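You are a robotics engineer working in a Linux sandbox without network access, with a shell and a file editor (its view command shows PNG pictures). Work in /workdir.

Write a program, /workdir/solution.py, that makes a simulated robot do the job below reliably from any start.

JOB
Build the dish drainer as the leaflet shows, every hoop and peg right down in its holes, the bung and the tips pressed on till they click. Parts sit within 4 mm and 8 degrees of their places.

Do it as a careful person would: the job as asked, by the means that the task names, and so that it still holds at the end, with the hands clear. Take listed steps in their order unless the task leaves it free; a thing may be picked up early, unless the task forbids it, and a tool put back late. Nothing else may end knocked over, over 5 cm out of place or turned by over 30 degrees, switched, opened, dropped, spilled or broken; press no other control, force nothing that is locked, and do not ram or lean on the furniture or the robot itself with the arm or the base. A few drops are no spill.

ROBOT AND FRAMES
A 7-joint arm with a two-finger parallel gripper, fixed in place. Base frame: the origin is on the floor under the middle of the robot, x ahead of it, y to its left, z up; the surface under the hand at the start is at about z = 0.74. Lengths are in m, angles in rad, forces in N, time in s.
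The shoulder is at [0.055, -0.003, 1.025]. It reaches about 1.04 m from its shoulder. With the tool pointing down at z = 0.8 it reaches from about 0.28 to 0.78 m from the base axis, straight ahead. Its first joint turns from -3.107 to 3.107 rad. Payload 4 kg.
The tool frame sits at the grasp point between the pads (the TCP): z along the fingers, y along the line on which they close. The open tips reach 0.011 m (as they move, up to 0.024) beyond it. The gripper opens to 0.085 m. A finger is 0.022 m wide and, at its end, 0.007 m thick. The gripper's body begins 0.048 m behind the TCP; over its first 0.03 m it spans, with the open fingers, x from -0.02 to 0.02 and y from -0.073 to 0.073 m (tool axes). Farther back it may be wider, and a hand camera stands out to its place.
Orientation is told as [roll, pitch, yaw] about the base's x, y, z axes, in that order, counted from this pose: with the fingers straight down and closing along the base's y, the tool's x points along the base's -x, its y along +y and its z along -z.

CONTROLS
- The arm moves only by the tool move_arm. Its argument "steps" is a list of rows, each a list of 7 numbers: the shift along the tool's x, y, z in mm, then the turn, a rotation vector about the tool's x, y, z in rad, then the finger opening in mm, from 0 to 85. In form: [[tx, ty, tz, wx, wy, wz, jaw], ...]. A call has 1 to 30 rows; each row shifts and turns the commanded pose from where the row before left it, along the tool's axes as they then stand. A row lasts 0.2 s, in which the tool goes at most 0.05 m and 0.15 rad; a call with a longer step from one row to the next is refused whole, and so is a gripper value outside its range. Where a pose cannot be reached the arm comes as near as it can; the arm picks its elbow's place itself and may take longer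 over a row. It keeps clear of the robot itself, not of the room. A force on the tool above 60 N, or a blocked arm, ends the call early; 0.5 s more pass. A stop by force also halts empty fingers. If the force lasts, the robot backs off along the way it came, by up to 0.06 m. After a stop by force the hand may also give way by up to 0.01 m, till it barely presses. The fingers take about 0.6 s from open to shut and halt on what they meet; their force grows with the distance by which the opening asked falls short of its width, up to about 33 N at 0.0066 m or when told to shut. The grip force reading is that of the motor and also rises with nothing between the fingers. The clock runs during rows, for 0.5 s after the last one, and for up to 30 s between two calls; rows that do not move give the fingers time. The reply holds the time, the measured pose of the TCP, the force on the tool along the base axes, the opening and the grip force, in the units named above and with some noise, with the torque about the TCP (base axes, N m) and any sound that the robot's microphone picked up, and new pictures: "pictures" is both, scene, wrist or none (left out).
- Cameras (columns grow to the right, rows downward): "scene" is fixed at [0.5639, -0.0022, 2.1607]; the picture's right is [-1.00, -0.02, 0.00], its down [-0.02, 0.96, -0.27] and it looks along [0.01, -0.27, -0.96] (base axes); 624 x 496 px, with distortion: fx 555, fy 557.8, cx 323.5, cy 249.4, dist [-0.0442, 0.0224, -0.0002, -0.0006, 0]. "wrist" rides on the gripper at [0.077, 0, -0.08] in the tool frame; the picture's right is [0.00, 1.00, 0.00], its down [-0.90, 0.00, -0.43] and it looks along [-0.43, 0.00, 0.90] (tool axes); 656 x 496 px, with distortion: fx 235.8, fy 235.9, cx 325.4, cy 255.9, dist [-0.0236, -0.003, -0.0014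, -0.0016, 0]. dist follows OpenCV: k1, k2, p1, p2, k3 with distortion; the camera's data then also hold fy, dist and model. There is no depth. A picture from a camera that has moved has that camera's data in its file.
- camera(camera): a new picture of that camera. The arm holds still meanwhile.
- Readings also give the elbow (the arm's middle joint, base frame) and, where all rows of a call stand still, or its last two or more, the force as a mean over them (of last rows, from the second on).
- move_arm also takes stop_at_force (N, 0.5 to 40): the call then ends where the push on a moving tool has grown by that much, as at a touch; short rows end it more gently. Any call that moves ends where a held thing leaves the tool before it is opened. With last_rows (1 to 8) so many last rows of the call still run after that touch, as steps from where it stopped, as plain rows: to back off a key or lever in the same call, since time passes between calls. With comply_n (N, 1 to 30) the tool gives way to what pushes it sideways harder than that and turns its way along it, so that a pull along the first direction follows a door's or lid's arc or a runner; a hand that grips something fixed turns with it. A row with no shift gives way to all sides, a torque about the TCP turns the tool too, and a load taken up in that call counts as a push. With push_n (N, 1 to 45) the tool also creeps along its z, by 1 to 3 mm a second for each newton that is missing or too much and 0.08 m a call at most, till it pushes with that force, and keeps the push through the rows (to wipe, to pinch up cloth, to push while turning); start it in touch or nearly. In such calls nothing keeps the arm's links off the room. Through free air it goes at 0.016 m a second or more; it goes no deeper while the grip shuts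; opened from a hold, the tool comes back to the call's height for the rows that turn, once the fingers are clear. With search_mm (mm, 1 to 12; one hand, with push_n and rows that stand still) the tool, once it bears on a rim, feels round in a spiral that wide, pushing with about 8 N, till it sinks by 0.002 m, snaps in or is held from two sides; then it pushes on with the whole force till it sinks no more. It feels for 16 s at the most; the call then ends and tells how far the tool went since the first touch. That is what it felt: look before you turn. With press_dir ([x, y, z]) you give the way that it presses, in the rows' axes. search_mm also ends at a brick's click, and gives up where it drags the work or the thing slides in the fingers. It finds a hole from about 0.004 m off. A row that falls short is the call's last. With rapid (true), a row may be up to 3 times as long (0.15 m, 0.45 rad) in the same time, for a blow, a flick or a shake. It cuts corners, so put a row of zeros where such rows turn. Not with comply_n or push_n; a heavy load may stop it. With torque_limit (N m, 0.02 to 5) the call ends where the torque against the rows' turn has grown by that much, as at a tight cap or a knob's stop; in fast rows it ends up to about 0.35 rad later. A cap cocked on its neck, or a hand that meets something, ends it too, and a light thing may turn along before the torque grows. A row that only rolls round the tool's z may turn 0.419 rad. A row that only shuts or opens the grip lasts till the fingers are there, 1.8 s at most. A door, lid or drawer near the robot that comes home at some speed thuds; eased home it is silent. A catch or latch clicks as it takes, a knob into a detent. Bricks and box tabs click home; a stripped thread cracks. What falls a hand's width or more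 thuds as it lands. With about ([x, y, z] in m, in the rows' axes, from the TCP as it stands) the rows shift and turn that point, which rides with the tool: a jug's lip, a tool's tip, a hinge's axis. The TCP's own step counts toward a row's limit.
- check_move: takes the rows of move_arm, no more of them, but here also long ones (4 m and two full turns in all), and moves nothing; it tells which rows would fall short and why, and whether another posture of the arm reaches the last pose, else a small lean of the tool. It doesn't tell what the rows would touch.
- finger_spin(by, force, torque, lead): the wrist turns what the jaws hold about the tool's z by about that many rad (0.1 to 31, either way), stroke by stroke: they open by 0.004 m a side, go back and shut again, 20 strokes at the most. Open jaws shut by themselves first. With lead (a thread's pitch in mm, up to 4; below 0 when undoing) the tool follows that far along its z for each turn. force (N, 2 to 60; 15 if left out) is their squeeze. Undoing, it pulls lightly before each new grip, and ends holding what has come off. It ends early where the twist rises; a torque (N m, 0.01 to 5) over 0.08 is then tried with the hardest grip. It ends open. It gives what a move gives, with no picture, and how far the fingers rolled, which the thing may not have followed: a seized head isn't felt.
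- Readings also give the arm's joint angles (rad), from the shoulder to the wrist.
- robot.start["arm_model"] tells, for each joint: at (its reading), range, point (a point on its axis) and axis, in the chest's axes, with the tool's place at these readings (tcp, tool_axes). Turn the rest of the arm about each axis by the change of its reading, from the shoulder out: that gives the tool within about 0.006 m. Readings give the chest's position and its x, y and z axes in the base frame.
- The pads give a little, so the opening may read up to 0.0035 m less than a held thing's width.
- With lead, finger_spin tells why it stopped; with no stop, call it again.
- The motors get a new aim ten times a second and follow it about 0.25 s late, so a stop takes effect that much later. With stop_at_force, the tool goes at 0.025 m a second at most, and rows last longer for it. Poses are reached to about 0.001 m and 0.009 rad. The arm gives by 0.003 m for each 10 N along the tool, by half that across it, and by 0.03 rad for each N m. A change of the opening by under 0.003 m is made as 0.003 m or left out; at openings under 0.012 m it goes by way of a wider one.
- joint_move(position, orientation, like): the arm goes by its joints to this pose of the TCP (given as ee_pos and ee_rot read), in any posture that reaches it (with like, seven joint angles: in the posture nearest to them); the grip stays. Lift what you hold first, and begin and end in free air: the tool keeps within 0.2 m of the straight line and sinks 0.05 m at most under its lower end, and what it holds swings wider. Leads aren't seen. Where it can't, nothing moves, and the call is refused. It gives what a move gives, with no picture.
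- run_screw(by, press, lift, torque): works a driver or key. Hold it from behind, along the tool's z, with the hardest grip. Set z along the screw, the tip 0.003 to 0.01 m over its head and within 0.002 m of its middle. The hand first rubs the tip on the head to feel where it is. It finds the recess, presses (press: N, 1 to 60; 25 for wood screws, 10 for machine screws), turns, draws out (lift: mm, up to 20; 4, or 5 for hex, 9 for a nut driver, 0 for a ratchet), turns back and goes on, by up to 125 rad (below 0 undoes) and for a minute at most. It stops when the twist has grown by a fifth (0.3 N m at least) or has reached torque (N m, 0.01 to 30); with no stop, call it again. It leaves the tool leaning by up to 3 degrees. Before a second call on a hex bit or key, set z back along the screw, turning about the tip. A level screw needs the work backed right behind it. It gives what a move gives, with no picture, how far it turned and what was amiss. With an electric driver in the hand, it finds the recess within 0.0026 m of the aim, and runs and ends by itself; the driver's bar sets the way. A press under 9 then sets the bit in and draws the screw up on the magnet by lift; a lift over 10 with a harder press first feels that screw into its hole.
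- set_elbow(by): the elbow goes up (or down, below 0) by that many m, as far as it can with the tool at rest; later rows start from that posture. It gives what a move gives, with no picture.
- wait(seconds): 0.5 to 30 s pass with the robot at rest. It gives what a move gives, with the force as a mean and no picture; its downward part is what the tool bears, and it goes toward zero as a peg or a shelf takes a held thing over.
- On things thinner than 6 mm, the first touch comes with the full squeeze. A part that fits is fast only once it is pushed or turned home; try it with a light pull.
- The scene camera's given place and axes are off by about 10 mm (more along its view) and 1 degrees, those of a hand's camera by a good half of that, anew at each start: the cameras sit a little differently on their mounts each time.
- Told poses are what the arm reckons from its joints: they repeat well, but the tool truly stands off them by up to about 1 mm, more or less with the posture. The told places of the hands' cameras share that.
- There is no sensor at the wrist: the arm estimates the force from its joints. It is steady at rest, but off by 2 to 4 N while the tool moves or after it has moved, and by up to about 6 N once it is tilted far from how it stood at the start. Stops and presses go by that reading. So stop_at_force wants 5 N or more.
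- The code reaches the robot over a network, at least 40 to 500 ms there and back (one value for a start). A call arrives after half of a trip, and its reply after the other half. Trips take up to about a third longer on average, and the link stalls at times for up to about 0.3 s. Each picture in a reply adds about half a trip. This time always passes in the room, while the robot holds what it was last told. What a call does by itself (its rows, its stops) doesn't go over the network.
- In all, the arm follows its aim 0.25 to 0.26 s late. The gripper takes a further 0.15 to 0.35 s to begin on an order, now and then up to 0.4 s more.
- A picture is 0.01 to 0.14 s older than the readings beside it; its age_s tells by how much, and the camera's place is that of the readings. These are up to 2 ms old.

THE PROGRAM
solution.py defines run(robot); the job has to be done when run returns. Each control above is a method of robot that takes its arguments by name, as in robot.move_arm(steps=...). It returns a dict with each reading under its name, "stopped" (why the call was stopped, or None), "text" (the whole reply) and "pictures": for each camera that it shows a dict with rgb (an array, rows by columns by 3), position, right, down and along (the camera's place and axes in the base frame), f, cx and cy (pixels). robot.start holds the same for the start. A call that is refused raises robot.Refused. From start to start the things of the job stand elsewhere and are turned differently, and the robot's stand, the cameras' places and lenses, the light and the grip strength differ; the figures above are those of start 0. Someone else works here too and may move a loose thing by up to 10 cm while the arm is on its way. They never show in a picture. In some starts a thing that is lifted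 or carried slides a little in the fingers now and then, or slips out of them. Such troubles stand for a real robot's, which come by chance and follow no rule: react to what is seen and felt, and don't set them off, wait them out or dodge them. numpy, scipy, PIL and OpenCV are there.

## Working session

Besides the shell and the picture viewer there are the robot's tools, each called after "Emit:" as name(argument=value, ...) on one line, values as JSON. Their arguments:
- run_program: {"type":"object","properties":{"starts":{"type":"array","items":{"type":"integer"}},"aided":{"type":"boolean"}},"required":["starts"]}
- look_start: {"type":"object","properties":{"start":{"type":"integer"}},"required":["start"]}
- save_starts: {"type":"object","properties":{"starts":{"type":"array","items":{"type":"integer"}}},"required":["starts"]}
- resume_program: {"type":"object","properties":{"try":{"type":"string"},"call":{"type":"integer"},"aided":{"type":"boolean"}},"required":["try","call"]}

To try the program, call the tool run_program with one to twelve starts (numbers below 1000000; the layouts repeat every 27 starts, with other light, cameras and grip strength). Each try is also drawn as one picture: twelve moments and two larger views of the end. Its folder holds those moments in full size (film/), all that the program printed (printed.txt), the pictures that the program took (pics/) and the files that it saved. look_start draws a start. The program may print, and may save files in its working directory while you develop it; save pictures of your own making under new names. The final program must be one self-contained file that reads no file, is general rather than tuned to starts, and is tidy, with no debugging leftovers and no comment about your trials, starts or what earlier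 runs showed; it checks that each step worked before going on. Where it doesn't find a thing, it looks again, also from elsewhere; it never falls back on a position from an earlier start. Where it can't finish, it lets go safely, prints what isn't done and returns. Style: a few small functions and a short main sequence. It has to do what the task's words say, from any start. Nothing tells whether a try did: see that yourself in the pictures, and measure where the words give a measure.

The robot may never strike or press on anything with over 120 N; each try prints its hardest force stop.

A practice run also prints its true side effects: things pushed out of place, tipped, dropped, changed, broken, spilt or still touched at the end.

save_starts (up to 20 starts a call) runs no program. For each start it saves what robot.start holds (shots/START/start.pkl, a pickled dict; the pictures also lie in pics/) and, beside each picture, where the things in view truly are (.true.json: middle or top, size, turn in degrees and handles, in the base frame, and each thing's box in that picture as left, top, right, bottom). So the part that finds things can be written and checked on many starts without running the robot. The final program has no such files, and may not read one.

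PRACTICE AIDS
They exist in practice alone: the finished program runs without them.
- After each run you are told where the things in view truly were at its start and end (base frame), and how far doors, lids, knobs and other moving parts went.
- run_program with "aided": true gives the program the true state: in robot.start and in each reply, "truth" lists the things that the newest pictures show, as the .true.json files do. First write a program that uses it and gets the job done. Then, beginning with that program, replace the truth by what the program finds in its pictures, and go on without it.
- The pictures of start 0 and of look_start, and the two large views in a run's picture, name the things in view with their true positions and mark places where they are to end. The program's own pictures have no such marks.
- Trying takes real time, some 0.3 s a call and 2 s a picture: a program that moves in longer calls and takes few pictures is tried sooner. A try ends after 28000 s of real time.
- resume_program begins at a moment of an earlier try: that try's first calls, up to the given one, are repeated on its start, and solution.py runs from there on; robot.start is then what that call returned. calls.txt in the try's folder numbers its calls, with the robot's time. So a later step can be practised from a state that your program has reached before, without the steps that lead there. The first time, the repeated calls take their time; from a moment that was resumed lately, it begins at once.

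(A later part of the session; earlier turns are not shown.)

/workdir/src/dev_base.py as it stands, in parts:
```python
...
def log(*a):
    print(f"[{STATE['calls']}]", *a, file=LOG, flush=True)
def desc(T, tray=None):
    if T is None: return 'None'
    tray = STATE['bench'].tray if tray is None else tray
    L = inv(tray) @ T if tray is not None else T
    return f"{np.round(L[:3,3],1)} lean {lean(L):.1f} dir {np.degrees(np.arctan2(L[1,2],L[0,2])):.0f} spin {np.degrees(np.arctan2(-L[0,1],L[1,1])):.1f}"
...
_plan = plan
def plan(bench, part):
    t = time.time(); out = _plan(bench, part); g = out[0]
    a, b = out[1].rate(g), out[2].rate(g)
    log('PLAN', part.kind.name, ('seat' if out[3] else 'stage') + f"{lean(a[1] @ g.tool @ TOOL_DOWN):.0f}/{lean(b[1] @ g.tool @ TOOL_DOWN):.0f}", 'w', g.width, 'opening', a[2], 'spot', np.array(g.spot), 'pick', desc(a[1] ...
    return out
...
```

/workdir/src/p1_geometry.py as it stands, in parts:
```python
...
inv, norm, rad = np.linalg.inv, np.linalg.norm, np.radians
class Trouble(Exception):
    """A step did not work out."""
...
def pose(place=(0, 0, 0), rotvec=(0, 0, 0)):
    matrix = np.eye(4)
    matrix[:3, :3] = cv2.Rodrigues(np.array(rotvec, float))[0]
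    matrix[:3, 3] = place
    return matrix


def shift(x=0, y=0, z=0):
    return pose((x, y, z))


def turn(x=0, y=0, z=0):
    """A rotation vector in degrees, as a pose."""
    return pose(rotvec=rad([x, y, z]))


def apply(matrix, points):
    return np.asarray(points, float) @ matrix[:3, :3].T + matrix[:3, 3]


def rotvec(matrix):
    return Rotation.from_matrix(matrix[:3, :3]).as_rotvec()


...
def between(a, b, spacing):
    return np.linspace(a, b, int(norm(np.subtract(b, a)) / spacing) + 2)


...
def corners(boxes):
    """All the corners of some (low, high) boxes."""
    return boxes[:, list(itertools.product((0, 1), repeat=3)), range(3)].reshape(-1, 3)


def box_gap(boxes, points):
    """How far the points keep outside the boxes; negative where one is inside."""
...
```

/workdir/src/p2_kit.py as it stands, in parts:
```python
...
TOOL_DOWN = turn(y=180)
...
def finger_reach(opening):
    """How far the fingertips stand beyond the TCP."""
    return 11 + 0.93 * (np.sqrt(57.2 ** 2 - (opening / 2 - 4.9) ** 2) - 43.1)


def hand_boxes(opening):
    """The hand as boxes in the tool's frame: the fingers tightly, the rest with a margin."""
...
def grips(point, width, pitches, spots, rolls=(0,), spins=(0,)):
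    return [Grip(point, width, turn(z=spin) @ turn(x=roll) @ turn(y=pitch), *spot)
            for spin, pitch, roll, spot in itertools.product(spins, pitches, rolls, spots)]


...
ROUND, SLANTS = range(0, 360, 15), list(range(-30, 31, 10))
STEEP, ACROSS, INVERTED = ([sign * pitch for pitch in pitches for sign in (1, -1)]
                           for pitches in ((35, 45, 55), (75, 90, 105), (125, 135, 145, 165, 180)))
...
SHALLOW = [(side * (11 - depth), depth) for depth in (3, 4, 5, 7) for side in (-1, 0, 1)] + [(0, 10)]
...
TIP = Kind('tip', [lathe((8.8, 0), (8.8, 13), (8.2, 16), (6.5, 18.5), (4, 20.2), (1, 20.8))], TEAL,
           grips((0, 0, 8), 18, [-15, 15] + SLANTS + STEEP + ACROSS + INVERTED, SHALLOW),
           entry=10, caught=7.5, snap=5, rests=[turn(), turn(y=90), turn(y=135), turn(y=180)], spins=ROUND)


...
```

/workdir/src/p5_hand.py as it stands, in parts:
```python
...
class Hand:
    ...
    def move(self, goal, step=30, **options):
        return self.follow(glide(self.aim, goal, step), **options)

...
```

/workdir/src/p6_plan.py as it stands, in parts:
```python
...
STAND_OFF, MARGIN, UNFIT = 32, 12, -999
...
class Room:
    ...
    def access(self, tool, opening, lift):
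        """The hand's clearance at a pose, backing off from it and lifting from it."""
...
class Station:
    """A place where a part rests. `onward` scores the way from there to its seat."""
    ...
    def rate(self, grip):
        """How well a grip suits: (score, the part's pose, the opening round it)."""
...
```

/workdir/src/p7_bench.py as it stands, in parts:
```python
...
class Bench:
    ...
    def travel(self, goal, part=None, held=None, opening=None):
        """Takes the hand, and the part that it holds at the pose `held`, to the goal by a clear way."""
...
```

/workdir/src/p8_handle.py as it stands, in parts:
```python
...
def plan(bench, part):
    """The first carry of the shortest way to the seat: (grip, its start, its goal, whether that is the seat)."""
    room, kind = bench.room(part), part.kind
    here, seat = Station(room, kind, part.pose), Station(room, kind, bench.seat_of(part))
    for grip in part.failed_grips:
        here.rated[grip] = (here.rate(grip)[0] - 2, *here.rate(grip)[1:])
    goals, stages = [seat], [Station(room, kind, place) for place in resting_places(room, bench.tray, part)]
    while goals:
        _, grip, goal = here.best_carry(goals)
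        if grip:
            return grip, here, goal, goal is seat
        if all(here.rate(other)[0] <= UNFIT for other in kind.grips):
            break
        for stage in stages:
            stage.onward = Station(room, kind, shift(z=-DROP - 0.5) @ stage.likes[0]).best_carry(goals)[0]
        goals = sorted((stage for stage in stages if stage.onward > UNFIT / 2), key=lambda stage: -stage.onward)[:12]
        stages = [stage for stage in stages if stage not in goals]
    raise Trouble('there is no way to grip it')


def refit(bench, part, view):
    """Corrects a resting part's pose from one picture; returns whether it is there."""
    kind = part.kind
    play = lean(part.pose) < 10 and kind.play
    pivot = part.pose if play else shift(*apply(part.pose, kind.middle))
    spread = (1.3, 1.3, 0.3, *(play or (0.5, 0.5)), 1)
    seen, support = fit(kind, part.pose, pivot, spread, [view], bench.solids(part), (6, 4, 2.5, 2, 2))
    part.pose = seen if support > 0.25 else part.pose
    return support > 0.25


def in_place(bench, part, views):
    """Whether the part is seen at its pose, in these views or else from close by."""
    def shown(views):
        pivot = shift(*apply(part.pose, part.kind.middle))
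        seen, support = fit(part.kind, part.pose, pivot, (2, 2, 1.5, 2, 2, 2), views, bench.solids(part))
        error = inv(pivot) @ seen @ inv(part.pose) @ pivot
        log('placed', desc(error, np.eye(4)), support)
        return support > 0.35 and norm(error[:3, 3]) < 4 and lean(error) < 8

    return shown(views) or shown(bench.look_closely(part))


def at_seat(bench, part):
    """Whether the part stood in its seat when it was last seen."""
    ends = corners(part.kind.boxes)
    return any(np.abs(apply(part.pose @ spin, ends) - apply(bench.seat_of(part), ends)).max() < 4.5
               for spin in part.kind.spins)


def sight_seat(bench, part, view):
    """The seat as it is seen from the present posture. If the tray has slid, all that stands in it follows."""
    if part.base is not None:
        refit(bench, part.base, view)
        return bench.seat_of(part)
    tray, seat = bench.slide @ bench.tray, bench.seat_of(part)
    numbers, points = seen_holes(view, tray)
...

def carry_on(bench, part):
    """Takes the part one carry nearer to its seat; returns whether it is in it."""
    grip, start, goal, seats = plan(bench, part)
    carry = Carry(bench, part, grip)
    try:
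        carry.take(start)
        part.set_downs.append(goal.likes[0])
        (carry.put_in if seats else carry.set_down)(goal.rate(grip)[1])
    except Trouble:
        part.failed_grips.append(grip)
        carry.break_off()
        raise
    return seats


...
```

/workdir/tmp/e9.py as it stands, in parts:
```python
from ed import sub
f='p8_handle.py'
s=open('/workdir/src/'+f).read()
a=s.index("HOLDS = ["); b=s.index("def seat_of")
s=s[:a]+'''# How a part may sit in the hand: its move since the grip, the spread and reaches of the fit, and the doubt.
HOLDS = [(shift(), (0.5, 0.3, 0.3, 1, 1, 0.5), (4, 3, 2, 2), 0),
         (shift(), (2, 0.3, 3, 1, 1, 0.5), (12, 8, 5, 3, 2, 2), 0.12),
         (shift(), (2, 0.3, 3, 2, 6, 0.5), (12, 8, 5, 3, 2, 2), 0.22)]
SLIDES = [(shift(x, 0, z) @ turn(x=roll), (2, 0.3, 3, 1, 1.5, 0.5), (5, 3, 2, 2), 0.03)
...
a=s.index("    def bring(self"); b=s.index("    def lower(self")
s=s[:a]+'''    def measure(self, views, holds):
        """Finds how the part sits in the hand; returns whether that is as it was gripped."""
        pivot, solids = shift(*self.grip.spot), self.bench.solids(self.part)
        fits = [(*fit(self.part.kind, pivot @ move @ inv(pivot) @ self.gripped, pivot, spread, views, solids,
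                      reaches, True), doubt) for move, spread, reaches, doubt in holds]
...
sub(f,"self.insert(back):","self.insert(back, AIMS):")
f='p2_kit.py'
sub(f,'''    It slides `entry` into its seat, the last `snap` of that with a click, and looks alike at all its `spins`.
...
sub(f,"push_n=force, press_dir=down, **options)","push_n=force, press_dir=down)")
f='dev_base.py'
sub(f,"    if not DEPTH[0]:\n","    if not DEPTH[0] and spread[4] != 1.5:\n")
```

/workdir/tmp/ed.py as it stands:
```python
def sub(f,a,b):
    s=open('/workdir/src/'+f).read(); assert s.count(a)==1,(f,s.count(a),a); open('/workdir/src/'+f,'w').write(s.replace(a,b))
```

```bash
cd /workdir; for d in runs/02[0-9]_start* runs/03*; do s=${d##*start}; m=$(grep -h 'MISHAP' $d/log.txt 2>/dev/null | sed -e 's/.*MISHAP //' -e 's/ /_/g' | cut -c1-22 | sort | uniq -c | awk '{printf "%s:%s ", $2,$1}'); n=$(grep -c SURVEY $d/log.txt 2>/dev/null); echo "${d##*/} L$((s%27)) S$n $m"; done | grep -v '03[012]_' | awk 'NF>3 || $3!="S1"'; ls shots | wc -l
```

```text
020_start8 L8 S0 
021_start8 L8 S0 
022_start10 L10 S1 there_is_no_way_to_gri:3 
022_start13 L13 S1 it_does_not_go_in:1 
022_start15 L15 S2 
022_start2 L2 S1 it_is_no_longer_there:1 it_is_not_seen_in_its_:1 
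022_start22 L22 S2 it_does_not_go_in:1 it_is_no_longer_there:2 
022_start5 L5 S1 it_is_not_seen_in_its_:1 
023_start10 L10 S1 there_is_no_way_to_gri:6 
023_start13 L13 S1 it_is_no_longer_there:1 it_is_not_seen_in_its_:1 the_fingers_missed_it:4 
023_start22 L22 S9 it_is_not_to_be_seen:2 
023_start4 L4 S1 there_is_no_way_to_gri:3 
024_start13 L13 S0 
025_start13 L13 S0 
026_start36 L9 S2 it_did_not_come_up:1 it_does_not_sit_right_:1 there_is_no_way_to_gri:5 
026_start38 L11 S1 the_fingers_met_someth:1 
026_start41 L14 S1 it_is_no_longer_there:1 
026_start43 L16 S1 it_did_not_come_up:2 there_is_no_clear_way:2 
026_start44 L17 S1 it_is_no_longer_there:5 stopped_in_row_12:_the:1 
027_start36 L9 S0 
028_start43 L16 S0 
029_start46 L19 S0 
029_start47 L20 S1 there_is_no_way_to_gri:6 
029_start48 L21 S1 it_did_not_come_up:2 
029_start50 L23 S1 the_fingers_met_someth:1 there_is_no_way_to_gri:2 
029_start51 L24 S1 it_does_not_sit_right_:1 
029_start54 L0 S1 it_did_not_come_up:1 
029_start55 L1 S1 it_does_not_go_in:6 
029_start63 L9 S1 it_did_not_come_up:1 
27
```

```bash
cd /workdir/tmp; python3 - <<'EOF'
from ed import sub
sub('p8_handle.py','''    """The first carry of the shortest way to the seat: (grip, its start, its goal, whether that is the seat)."""''',
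'''    """The first carry of the shortest way to the seat: (grip, its start, its goal, whether that is the seat), or None."""''')
sub('p8_handle.py','''        stages = [stage for stage in stages if stage not in goals]
    raise Trouble('there is no way to grip it')
''','''        stages = [stage for stage in stages if stage not in goals]
    return None


def stroke(room, part, heading, far):
    """The first and last pose of a clear push with the shut fingertips that moves the part that far, or None."""
    points, boxes, size = part.points(), hand_boxes(0), 2 * part.kind.middle[2] + 20
    frame = shift(*points.mean(0)[:2], points[:, 2].min()) @ turn(z=heading)
    heights = np.minimum(np.ptp(points[:, 2]) * np.array([0.3, 0.6]), (12, 20))
    for height, pitch, spin in itertools.product(heights, (0, -20, 20, 35), (0, 90, 180, 270)):
        attitude = turn(y=pitch) @ turn(z=spin) @ TOOL_DOWN @ shift(z=-finger_reach(0))
        height -= apply(attitude, corners(boxes[[0, 4]]))[:, 2].min()
        line = [frame @ shift(x, 0, height) @ attitude for x in np.arange(-size, size + far, 4)]
        first = next((i for i, tool in enumerate(line) if box_gap(boxes, apply(inv(tool), points)) < 6), 0)
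        way = line[first:first + far // 4 + 2]
        if (first and box_gap(boxes[[0, 4]], apply(inv(way[0]), points)) < 7
                and all(room.access(tool, 0, STAND_OFF) > 0.5 for tool in way[::2])):
            return way[0], way[-1]
    return None


def plan_push(bench, part):
    """The push after which the part offers the most grips: (the hand's first and last pose, the part's new pose)."""
    room, kind, to_tray = bench.room(part), part.kind, inv(bench.tray)

    def grip_count(placed):
        station = Station(room, kind, placed)
        return sum(station.rate(grip)[0] > UNFIT for grip in kind.grips[::2])

    def gap(placed):
        """How free the part lies, both from other things and from the table's edge."""
        return min(room.gap(shift(z=4) @ placed, kind.boxes), (to_tray @ placed)[1, 3] + 200, 3)

    best, most = None, grip_count(part.pose)
    for heading, far in itertools.product(range(0, 360, 20), (20, 48)):
        way = [shift(*apply(turn(z=heading), (x, 0, 0))) @ part.pose for x in between(0, far, 4)]
        push = min(map(gap, way)) > gap(part.pose) - 1 and stroke(room, part, heading, far)
        count = push and grip_count(way[-1])
        if count and count > most:
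            best, most = (*push, way[-1]), count
    if best is None:
        raise Trouble('there is no way to grip it')
    return best
''')
sub('p8_handle.py','''def carry_on(bench, part):
    """Takes the part one carry nearer to its seat; returns whether it is in it."""
    grip, start, goal, seats = plan(bench, part)
''','''def nudge(bench, part):
    """Pushes a part that cannot be gripped where it lies into the open."""
    hand = bench.hand
    first, last, moved = plan_push(bench, part)
    log('NUDGE', desc(part.pose), '->', desc(moved), 'tool', desc(first @ TOOL_DOWN))
    bench.travel(shift(z=STAND_OFF) @ first, opening=0)
    if not hand.move(first, 4, stop_at_force=9):
        hand.move(last, 2, stop_at_force=8)
        part.pose = moved
    hand.move(shift(z=STAND_OFF) @ hand.aim, 8, stop_at_force=15)


def carry_on(bench, part):
    """Takes the part one move nearer to its seat; returns whether it is in it."""
    planned = plan(bench, part)
    if planned is None:
        nudge(bench, part)
        return False
    grip, start, goal, seats = planned
''')
sub('p2_kit.py','''           grips((0, 0, 8), 18, [-15, 15] + SLANTS + STEEP + ACROSS + INVERTED, SHALLOW),
''','''           grips((0, 0, 8), 18, [-15, 15] + SLANTS + STEEP + ACROSS + INVERTED, SHALLOW)
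           + grips((0, 0, 10.4), 21, [0], SHALLOW, rolls=(90, -90)),
''')
sub('dev_base.py',"out = _plan(bench, part); g = out[0]","out = _plan(bench, part)\n    if out is None: log('PLAN none', f'{time.time()-t:.1f}s'); return None\n    g = out[0]")
EOF
cat > t79.py <<'EOF'
from t51 import *
import t51
def chain3(b,p):
    out=[]
    for _ in range(4):
        s=Station(b.room(p),p.kind,p.pose)
        if any(s.rate(g)[0]>-99 for g in p.kind.grips): return out+['ok']
        t=time.time()
        try: a,e,m=plan_push(b,p)
        except Trouble: return out+[f'FAIL {time.time()-t:.0f}s']
        out.append(f"push {apply(inv(b.tray),m[:3,3])[:2]-apply(inv(b.tray),p.pose[:3,3])[:2]} tool {desc(a@TOOL_DOWN,b.tray)} {time.time()-t:.0f}s"); p.pose=m
    return out+['LONG']
t51.chain=chain3
if __name__=='__main__':
    i,n=int(sys.argv[1]),int(sys.argv[2])
    for s,r in enumerate(Pool(2).imap(job,[(i,s) for s in range(n)],1)):
        if r[0]!=['ok']: print(s,r[1],r[2],*r[0],flush=True)
EOF
(time python3 t79.py 0 200; time python3 t79.py 14 150; time python3 t79.py 1 300) 2>&1 | grep -vE '^$|user|sys' | sed 's/  */ /g' | cut -c1-220
```

```text
48 [ 121.4 -124.4 -10. ] lean 90.0 dir -149 spin -149.2 [ 446. -431.] push [47.82 -4.18] tool [ 85.5 -121.8 8.3] lean 0.0 dir 175 spin -5.0 0s ok
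88 [ 161.7 -131.5 -10. ] lean 90.0 dir 23 spin 23.0 [ 552. -325.] push [18.13 -8.45] tool [ 143. -122. 18.7] lean 35.0 dir -25 spin -25.0 1s ok
93 [ 101.3 -125. -10. ] lean 90.0 dir 147 spin 146.8 [ 516. -431.] FAIL 0s
real	0m10.861s
real	0m8.480s
23 [270.2 63. 21. ] lean 0.0 dir 0 spin -0.1 [ 551. -467.] FAIL 2s
167 [304.8 105.6 21. ] lean 0.0 dir 0 spin -114.8 [ 552. -396.] FAIL 1s
real	0m7.976s
```

```bash
cd /workdir/tmp; python3 - <<'EOF'
from ed import sub
sub('p8_handle.py','''    for height, pitch, spin in itertools.product(heights, (0, -20, 20, 35), (0, 90, 180, 270)):
        attitude = turn(y=pitch) @ turn(z=spin) @ TOOL_DOWN @ shift(z=-finger_reach(0))
''','''    for roll, height, pitch, spin in itertools.product((0, -25, 25), heights, (0, -20, 20, 35), (0, 90, 180, 270)):
        attitude = turn(roll, pitch) @ turn(z=spin) @ TOOL_DOWN @ shift(z=-finger_reach(0))
''')
sub('p8_handle.py','''    for heading, far in itertools.product(range(0, 360, 20), (20, 48)):
''','''    for heading, far in itertools.product(np.degrees(rotvec(bench.tray)[2]) + np.arange(0, 360, 22.5), (20, 48)):
''')
sub('p8_handle.py',"> gap(part.pose) - 1 and","> gap(part.pose) - 2 and")
EOF
(time python3 t79.py 0 400; time python3 t79.py 14 400; time python3 t79.py 1 600) 2>&1 | grep -vE '^$|user|sys' | sed 's/  */ /g' | cut -c1-220
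```

```text
48 [ 121.4 -124.4 -10. ] lean 90.0 dir -149 spin -149.2 [ 446. -431.] push [48. -0.] tool [ 85.3 -124.9 8.3] lean 0.0 dir -180 spin 0.0 1s ok
88 [ 161.7 -131.5 -10. ] lean 90.0 dir 23 spin 23.0 [ 552. -325.] push [18.48 -7.65] tool [ 118.9 -123.7 19.8] lean 32.0 dir -151 spin -17.8 2s ok
93 [ 101.3 -125. -10. ] lean 90.0 dir 147 spin 146.8 [ 516. -431.] push [-20. 0.] tool [ 135.8 -124.5 8.3] lean 0.0 dir -0 spin 180.0 1s ok
202 [ 102. -120.7 -10. ] lean 90.0 dir 22 spin 22.5 [ 552. -467.] FAIL 1s
205 [ 52.5 -120. -10. ] lean 90.0 dir -156 spin -156.5 [ 552. -396.] FAIL 2s
250 [ 122.8 -120.2 -10. ] lean 90.0 dir 165 spin 164.5 [ 516. -431.] push [48. 0.] tool [ 82.5 -119.9 17.8] lean 20.0 dir 180 spin -90.0 1s ok
252 [ 120.3 -121.5 -10. ] lean 90.0 dir -19 spin -19.1 [ 551. -467.] push [48. 0.] tool [ 85.9 -121.8 8.3] lean 0.0 dir -180 spin 0.0 1s ok
255 [ 109.9 -123.8 -10. ] lean 90.0 dir -16 spin -15.7 [ 481. -396.] push [48. 0.] tool [ 75.5 -124.1 8.3] lean 0.0 dir -180 spin 0.0 1s ok
267 [ 123.1 -125. -10. ] lean 90.0 dir -27 spin -27.3 [ 552. -325.] push [48. -0.] tool [ 88.6 -125.4 8.3] lean 0.0 dir -180 spin 0.0 1s ok
291 [ 110.9 -126.7 -10. ] lean 90.0 dir 151 spin 151.0 [ 516. -290.] push [48. -0.] tool [ 74.8 -126.3 8.3] lean 0.0 dir -180 spin 0.0 1s ok
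347 [ 139.4 -127.1 -10. ] lean 90.0 dir -157 spin -156.9 [ 551. -467.] push [48. 0.] tool [ 103.3 -127.5 8.3] lean 0.0 dir -180 spin 0.0 1s ok
373 [ 122.9 -122.5 -10. ] lean 90.0 dir 163 spin 163.3 [ 552. -325.] push [48. 0.] tool [ 86.7 -122.3 8.3] lean 0.0 dir -180 spin 0.0 1s ok
real	0m24.510s
282 [ 150.4 -130.2 -15.2] lean 90.0 dir 31 spin 30.6 [ 552. -396.] push [ 44.35 -18.37] tool [ 135.1 -131.4 13.1] lean 43.0 dir -58 spin 149.5 2s ok
311 [ 134.1 -119.7 -15.2] lean 90.0 dir 165 spin 164.5 [ 481. -325.] push [48. 0.] tool [ 114.3 -128.8 8.3] lean 32.0 dir -51 spin 175.3 1s ok
real	0m23.562s
23 [270.2 63. 21. ] lean 0.0 dir 0 spin -0.1 [ 551. -467.] FAIL 5s
167 [304.8 105.6 21. ] lean 0.0 dir 0 spin -114.8 [ 552. -396.] push [18.37 44.35] tool [271.9 52.2 15. ] lean 32.0 dir -164 spin -117.2 2s ok
316 [302.1 94.9 21. ] lean 0.0 dir 0 spin -125.2 [ 551. -467.] FAIL 2s
385 [283.5 74.3 21. ] lean 0.0 dir 0 spin 175.5 [ 516. -431.] FAIL 3s
411 [317.1 119.6 21. ] lean 0.0 dir 0 spin 45.4 [ 552. -467.] push [ 0. 20.] tool [307.2 53.6 23. ] lean 32.0 dir -141 spin -94.7 2s ok
460 [280.4 86.1 21. ] lean 0.0 dir 0 spin -179.3 [ 552. -467.] FAIL 3s
561 [283.3 73.6 21. ] lean 0.0 dir 0 spin -3.1 [ 552. -467.] FAIL 3s
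real	0m23.477s
```

```bash
cd /workdir; ls; ls src; wc -l src/*.py; cat src/dev_cfg.txt; cat src/build.py
```

```text
log.txt
pics
runs
shots
solution.py
src
src_bak_023
src_bak_028
start0
tmp
build.py
dev_base.py
dev_cfg.txt
dev_drop.py
dev_exp.py
dev_run.py
dev_survey.py
p1_geometry.py
p2_kit.py
p3_camera.py
p4_fit.py
p5_hand.py
p6_plan.py
p7_bench.py
p8_handle.py
p9_run.py
    6 src/build.py
   73 src/dev_base.py
   31 src/dev_drop.py
    5 src/dev_exp.py
   36 src/dev_run.py
   10 src/dev_survey.py
   91 src/p1_geometry.py
  180 src/p2_kit.py
  129 src/p3_camera.py
  187 src/p4_fit.py
  128 src/p5_hand.py
  126 src/p6_plan.py
  185 src/p7_bench.py
  351 src/p8_handle.py
   22 src/p9_run.py
 1560 total
RESUME=None
SAMPLE=False
SEED=1
def choose(rng):
    i=int(rng.choice([1,2,2,2,3,4,5,6,10,11]))
    return {i:rng.uniform(0,1)}, [0]+([1,2] if i>2 else [])+([3,5,6,7,8,9] if i>=10 else [])
import sys,glob,re
code=''.join(open(f).read() for f in sorted(glob.glob('/workdir/src/p[0-9]*.py')))
if __name__=='__main__':
    extra=''.join(open('/workdir/src/'+f).read() for f in sys.argv[1:])
    if not extra: code=re.sub(r'(?m)^ +log\(.*\n','',code)
    open('/workdir/solution.py','w').write(code.rstrip('\n')+'\n'+('\n\n'+extra if extra else ''))
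```

```bash
cd /workdir; cat src/p1_geometry.py src/p2_kit.py
```

```text
"""Builds the dish drainer. Lengths are in mm; a pose is a 4 x 4 matrix in the base frame."""
import contextlib
import copy
import itertools

import cv2
import numpy as np
from scipy import ndimage
from scipy.optimize import least_squares
from scipy.spatial.transform import Rotation

inv, norm, rad = np.linalg.inv, np.linalg.norm, np.radians


class Trouble(Exception):
    """A step did not work out."""


# ---------------------------------------------------------------- geometry

def pose(place=(0, 0, 0), rotvec=(0, 0, 0)):
    matrix = np.eye(4)
    matrix[:3, :3] = cv2.Rodrigues(np.array(rotvec, float))[0]
    matrix[:3, 3] = place
    return matrix


def shift(x=0, y=0, z=0):
    return pose((x, y, z))


def turn(x=0, y=0, z=0):
    """A rotation vector in degrees, as a pose."""
    return pose(rotvec=rad([x, y, z]))


def apply(matrix, points):
    return np.asarray(points, float) @ matrix[:3, :3].T + matrix[:3, 3]


def rotvec(matrix):
    return Rotation.from_matrix(matrix[:3, :3]).as_rotvec()


def lean(matrix):
    """The angle of a pose's z axis from the upright, in degrees."""
    return np.degrees(np.arccos(np.clip(matrix[2, 2], -1, 1)))


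def lying(matrix):
    return 45 < lean(matrix) < 165


def between(a, b, spacing):
    return np.linspace(a, b, int(norm(np.subtract(b, a)) / spacing) + 2)


def lathe(*profile):
    """Surface points of a convex solid of revolution, from its (radius, height) profile."""
    rings = np.vstack([between(a, b, 4) for a, b in zip(profile, profile[1:])])
    angles = np.linspace(0, 2 * np.pi, 20, endpoint=False)
    return np.array([(r * np.cos(a), r * np.sin(a), z) for r, z in rings for a in angles])


def rod(a, b, radius):
    along = np.subtract(b, a)
    slope = pose(a, (0, np.arctan2(along[0], along[2]), 0))
    return apply(slope, lathe((radius, 0), (radius, norm(along))))


def block(low, high, spacing=6):
    """Surface points of a box."""
    grid = np.stack(np.meshgrid(*[between(a, b, spacing) for a, b in zip(low, high)]), -1)
    return grid[(np.isclose(grid, low) | np.isclose(grid, high)).any(-1)]


def corners(boxes):
    """All the corners of some (low, high) boxes."""
    return boxes[:, list(itertools.product((0, 1), repeat=3)), range(3)].reshape(-1, 3)


def box_gap(boxes, points):
    """How far the points keep outside the boxes; negative where one is inside."""
    if not len(points):
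        return np.inf
    gaps = np.full((len(boxes), len(points)), -np.inf)
    for axis in range(3):
        along = points[:, axis]
        gaps = np.maximum(gaps, np.maximum(boxes[:, 0, axis, None] - along, along - boxes[:, 1, axis, None]))
    return gaps.min()


# ---------------------------------------------------------------- the kit
# The tray's frame: origin in the middle of its top, x along it to the right, y away from the robot.

TRAY_HEIGHT = 774
BOARD, TABLE = -24, -34
HOLES = np.array([(30, 72, 22), (-135, 72, 10), (-5, 72, 10)]
                 + [(-145 + 30 * i, y, 10) for y in (15, -75) for i in range(6)]
                 + [(x, y, 16) for y in (-5, -75) for x in (65, 140)], float)  # x, y, diameter
FIXTURES = np.array([
    [(-900, -265, -80), (570, 500, TABLE)], [(-400, -228, -80), (400, 124, BOARD)],
    [(-170, -105, -80), (170, 105, 0)],  # tray, then its four rims
    [(-170, -105, -80), (170, -100, 4)], [(-170, 100, -80), (170, 105, 4)],
    [(-170, -105, -80), (-165, 105, 4)], [(165, -105, -80), (170, 105, 4)],
    [(-369, 24, -80), (-211, 48, 21)], [(-388, -146, -80), (-196, -32, 17)],  # hoop racks
    [(203, -69, -80), (381, -39, 16)], [(333, 13, -80), (359, 79, 4)],  # peg and divider racks
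    [(115, -175, -80), (145, -145, -8)],  # bung holder
    [(660, -600, -80), (900, 500, 900)],  # wall
], float)
LEAFLET = shift(0, 115, TABLE) @ turn(x=-30), np.array([[(-330, 0, 0), (270, 1, 300)]])  # its frame and box
TOOL_DOWN = turn(y=180)
CAMERA_PLACE = (77, 0, -80)  # in the tool's frame


def finger_reach(opening):
    """How far the fingertips stand beyond the TCP."""
    return 11 + 0.93 * (np.sqrt(57.2 ** 2 - (opening / 2 - 4.9) ** 2) - 43.1)


def hand_boxes(opening):
    """The hand as boxes in the tool's frame: the fingers tightly, the rest with a margin."""
    half, tip = opening / 2, finger_reach(opening)
    finger = [(11, half, half + 7.5, tip - 38, tip), (11, half, half + 14.5, tip - 45, tip - 7),
              (20, half, half + 35, tip - 62, tip - 39), (20, half / 2, min(half + 50, 77), tip - 82, tip - 62)]
    boxes = [[(-x, y0, z0), (x, y1, z1)] for x, y0, y1, z0, z1 in finger]
    boxes += [[(-x, -y1, z0), (x, -y0, z1)] for x, y0, y1, z0, z1 in finger]
    boxes += [[(-22, -30, -90), (22, 30, -46)], [(-22, -75, -95), (22, 75, -56)], [(-40, -42, -110), (40, 42, -62)],
              [(-66, -26, -126), (-30, 26, -76)], [(-50, -50, -340), (50, 50, -98)],
              [(40, -20, -128), (109, 20, -66)], [(40, -50, -175), (90, 50, -120)]]
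    return np.array(boxes, float)


class Grip:
    """A way to hold a part at `point`, which then lies `side` off the pads' middle and `depth` in from the tips."""

    def __init__(self, point, width, attitude, side, depth):
        self.width, self.spot = width, (side, 0, finger_reach(width) - depth)
        self.tool = shift(*point) @ attitude @ TOOL_DOWN @ inv(shift(*self.spot))  # in the part's frame
        self.cost = max(0, 8 - min(depth, 11 - abs(side))) / 2 + abs(side) / 20 + abs(point[0]) / 20
        self.grazes = depth < 3  # the fingertips go down to the ground


def grips(point, width, pitches, spots, rolls=(0,), spins=(0,)):
    return [Grip(point, width, turn(z=spin) @ turn(x=roll) @ turn(y=pitch), *spot)
            for spin, pitch, roll, spot in itertools.product(spins, pitches, rolls, spots)]


class Kind:
    """A kind of part: convex pieces in a frame with the origin at its foot and z up as it is fitted.

    It slides `entry` into its seat, is surely in its hole from `caught` on, and goes the last `snap` with a click.
    It looks alike at all its `spins`. A slender one, standing in holes, may lean by `play` degrees about its x and y.
    `paint` tests for its colour; `contrast`, if there is one to rely on, is how the colour changes at its edge.
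    """

    def __init__(self, name, pieces, looks, holds, entry, rests, caught=6, snap=0, spins=(0, 180), play=None):
        self.name, self.pieces, (self.paint, self.contrast) = name, pieces, looks
        self.entry, self.caught, self.snap, self.play = entry, caught, snap, play
        self.spins = [turn(z=spin) for spin in spins]
        self.points = np.vstack(pieces)
        self.boxes = np.array([(piece.min(0), piece.max(0)) for piece in pieces])
        self.middle = np.array([0, 0, self.points[:, 2].max() / 2])
        self.grips = [g for g in holds if box_gap(hand_boxes(g.width + 3), apply(inv(g.tool), self.points)) > 0.9]
        self.pushers = grips(2 * self.middle, 0, range(-20, 21, 5), [(0, 0)])
        self.rests = [self.resting(rest) for rest in rests]

    def resting(self, attitude):
        """The pose with this attitude on the plane z = 0, with the middle over the origin."""
        centred = attitude @ shift(*-self.middle)
        return shift(z=-apply(centred, self.points)[:, 2].min()) @ centred

    def headings(self, rest, step):
        """The turns about the upright that make a difference to a resting pose."""
        return range(0, 1 if len(self.spins) > 2 and not lying(rest) else 360, step)


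def hoop(name, span, height):
    bend = [(span - 20 + 20 * np.cos(a), 0, height - 23 + 20 * np.sin(a)) for a in rad([0, 30, 60, 90])]
    side = [(span, 0, 0)] + bend
    path = side + [(-x, y, z) for x, y, z in side[::-1]]
    holds = grips((0, 0, height - 3), 6, range(-30, 31, 15), DEEP, rolls=range(-40, 41, 10))
    holds += grips((0, 0, height - 3), 6, [0], ENDS, rolls=range(-90, 91, 15))
    for share in (0.62, 0.35):
        leg, spins = (span, 0, share * height), (75, 90, 105, 255, 270, 285)
        holds += grips(leg, 6, STEEP + [-110, 110, -125, 125], CORNERS, spins=spins) + grips(leg, 6, (90, -90), ENDS, spins=spins)
    return Kind(name, [rod(a, b, 3) for a, b in zip(path, path[1:])], CHROME, holds, entry=17, rests=[turn(x=90)],
                play=(1.5, 0.3))


def thin(planes, size):
    """How far each pixel of a picture stands out from the usual colour round it."""
    rgb = np.dstack(planes)
    usual = cv2.medianBlur(np.clip(rgb * 180, 0, 255).astype(np.uint8), size) / 180
    return np.clip(norm(np.log((rgb + 0.1) / (usual + 0.1)), axis=-1) / 0.12 - 0.5, 0, 1)


def chrome(red, green, blue):
    return thin((red, green, blue), 25) * np.clip(3 - 10 * (red - blue) / (red + 0.05), 0, 1)


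def beech(red, green, blue):
    warm = np.clip(10 * (red - blue) / (red + 0.05) - 2, 0, 1)
    return thin((red, green, blue), 41) * warm * np.clip((green / (red + 0.01) - 0.72) / 0.05, 0, 1)


def teal(red, green, blue):
    return np.clip((green - red) / (green + 0.08) / 0.2 - 0.5, 0, 1)


def dark(red, green, blue):
    dim = np.clip((0.42 - green + 3 * np.maximum(blue - red, 0)) / 0.12, 0, 1)
    return dim * np.clip((blue + 0.03) / (red + 0.03) / 0.15 - 4.6, 0, 1) * (1 - teal(red, green, blue))


CHROME, BEECH, TEAL, DARK = (chrome, None), (beech, None), (teal, (-1, 1, 0)), (dark, (-1, -0.2, 0.2))
ROUND, SLANTS = range(0, 360, 15), list(range(-30, 31, 10))
STEEP, ACROSS, INVERTED = ([sign * pitch for pitch in pitches for sign in (1, -1)]
                           for pitches in ((35, 45, 55), (75, 90, 105), (125, 135, 145, 165, 180)))
DEEP, ENDS = [(0, 12)], [(0, 1.5), (0, 4), (0, 7)]
CORNERS = [(side * (11 - depth), depth) for depth in (1, 2.5, 6) for side in (-1, 1)]
SHALLOW = [(side * (11 - depth), depth) for depth in (3, 4, 5, 7) for side in (-1, 0, 1)] + [(0, 10)]

TALL_HOOP, PLATE_HOOP = hoop('tall hoop', 65, 144), hoop('plate hoop', 45, 99)
PEG = Kind('peg', [lathe((5, 0), (6, 1), (6, 108)), lathe((4, 108), (4, 119), (3, 120))], BEECH,
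           grips((0, 0, 98), 12, SLANTS, DEEP)
           + [grip for height in (85, 60, 30) for grip in grips((0, 0, height), 12, STEEP + ACROSS, CORNERS + ENDS)],
           entry=17, rests=[turn(x=90)], spins=ROUND, play=(1, 1))
DIVIDER = Kind('divider', [block((-1.5, -23, 0), (1.5, 23, 88)), block((-4, -14, 88), (4, 14, 106))], TEAL,
               [grip for height, depth in ((99, 10), (99, 7), (99, 4), (103, 3))
                for grip in grips((0, 0, height), 8, range(-40, 41, 5), [(0, depth)], spins=[90])]
               + [grip for height, width in ((98, 28), (65, 46), (30, 46))
                  for grip in grips((0, 0, height), width, SLANTS + STEEP + ACROSS, CORNERS + ENDS)],
               entry=86, caught=10, rests=[turn(y=88.4)], play=(0.3, 3))
CUP = Kind('cup', [np.vstack([lathe((3, 0), (3, 90))[::2] + (x, y, 0) for x in (-34, 34) for y in (-23, 23)]
                             + [block((-34, -26, 0), (34, 26, 90), 9), block((-37, -23, 0), (37, 23, 90), 9)])], DARK,
           [grip for height, depth in ((76, 12), (83, 7)) for width, spin in ((54, 0), (76, 90))
            for grip in grips((0, 0, height), width, SLANTS + STEEP, [(0, depth)], spins=[spin])],
           entry=17, caught=10, rests=[turn()])
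BUNG = Kind('bung', [lathe((8, 0), (8.9, 1), (8.9, 16)), lathe((13.6, 16), (14, 17.5), (13.6, 19.2)),
                     lathe((6, 19), (6, 28)), lathe((6, 27), (7.9, 31), (7.9, 37), (6, 39.3))], DARK,
            grips((0, 0, 33), 16, SLANTS + STEEP + ACROSS, SHALLOW) + grips((0, 0, 6), 18, ACROSS, SHALLOW)
            + grips((0, 0, 18), 28, ACROSS, [(0, 7)]) + grips((0, 0, 19.5), 39, [0], SHALLOW, rolls=(90, -90)),
            entry=18, caught=10, snap=6, rests=[turn(), turn(y=90), turn(y=72), turn(y=108)], spins=ROUND)
TIP = Kind('tip', [lathe((8.8, 0), (8.8, 13), (8.2, 16), (6.5, 18.5), (4, 20.2), (1, 20.8))], TEAL,
           grips((0, 0, 8), 18, [-15, 15] + SLANTS + STEEP + ACROSS + INVERTED, SHALLOW)
           + grips((0, 0, 10.4), 21, [0], SHALLOW, rolls=(90, -90)),
           entry=10, caught=7.5, snap=5, rests=[turn(), turn(y=90), turn(y=135), turn(y=180)], spins=ROUND)


class Part:
    """One part. It belongs at `seat` on the part `base`, or else on the tray, and is packed at `rack`."""

    def __init__(self, kind, seat, rack=None, base=None):
        self.kind, self.seat, self.rack, self.base = kind, seat, rack, base
        self.pose, self.done, self.set_downs, self.failed_grips = None, False, [], []

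    def points(self):
        return apply(self.pose, self.kind.points)


def leaflet_steps():
    """The parts in the leaflet's order; among equals, so that none is carried over another."""
    cup = Part(CUP, shift(115, 62, -17))
    hoops = [Part(PLATE_HOOP, shift(5 - 30 * i, -30, -17) @ turn(z=90), shift(-212 - 32 * i, -90, -20) @ turn(z=90))
             for i in range(6)]
    pegs = [Part(PEG, shift(x, y, -17), shift(223 + 46 * i, -54, -20))
            for i, (x, y) in enumerate([(65, -5), (65, -75), (140, -5), (140, -75)])]
    return [Part(BUNG, shift(30, 72, -18)), cup, Part(DIVIDER, shift(z=4), shift(345, 46, -20), cup),
            Part(TALL_HOOP, shift(-70, 72, -17), shift(-290, 35, -20)), *hoops, *pegs,
            *[Part(TIP, shift(z=110), base=peg) for peg in pegs]]
```

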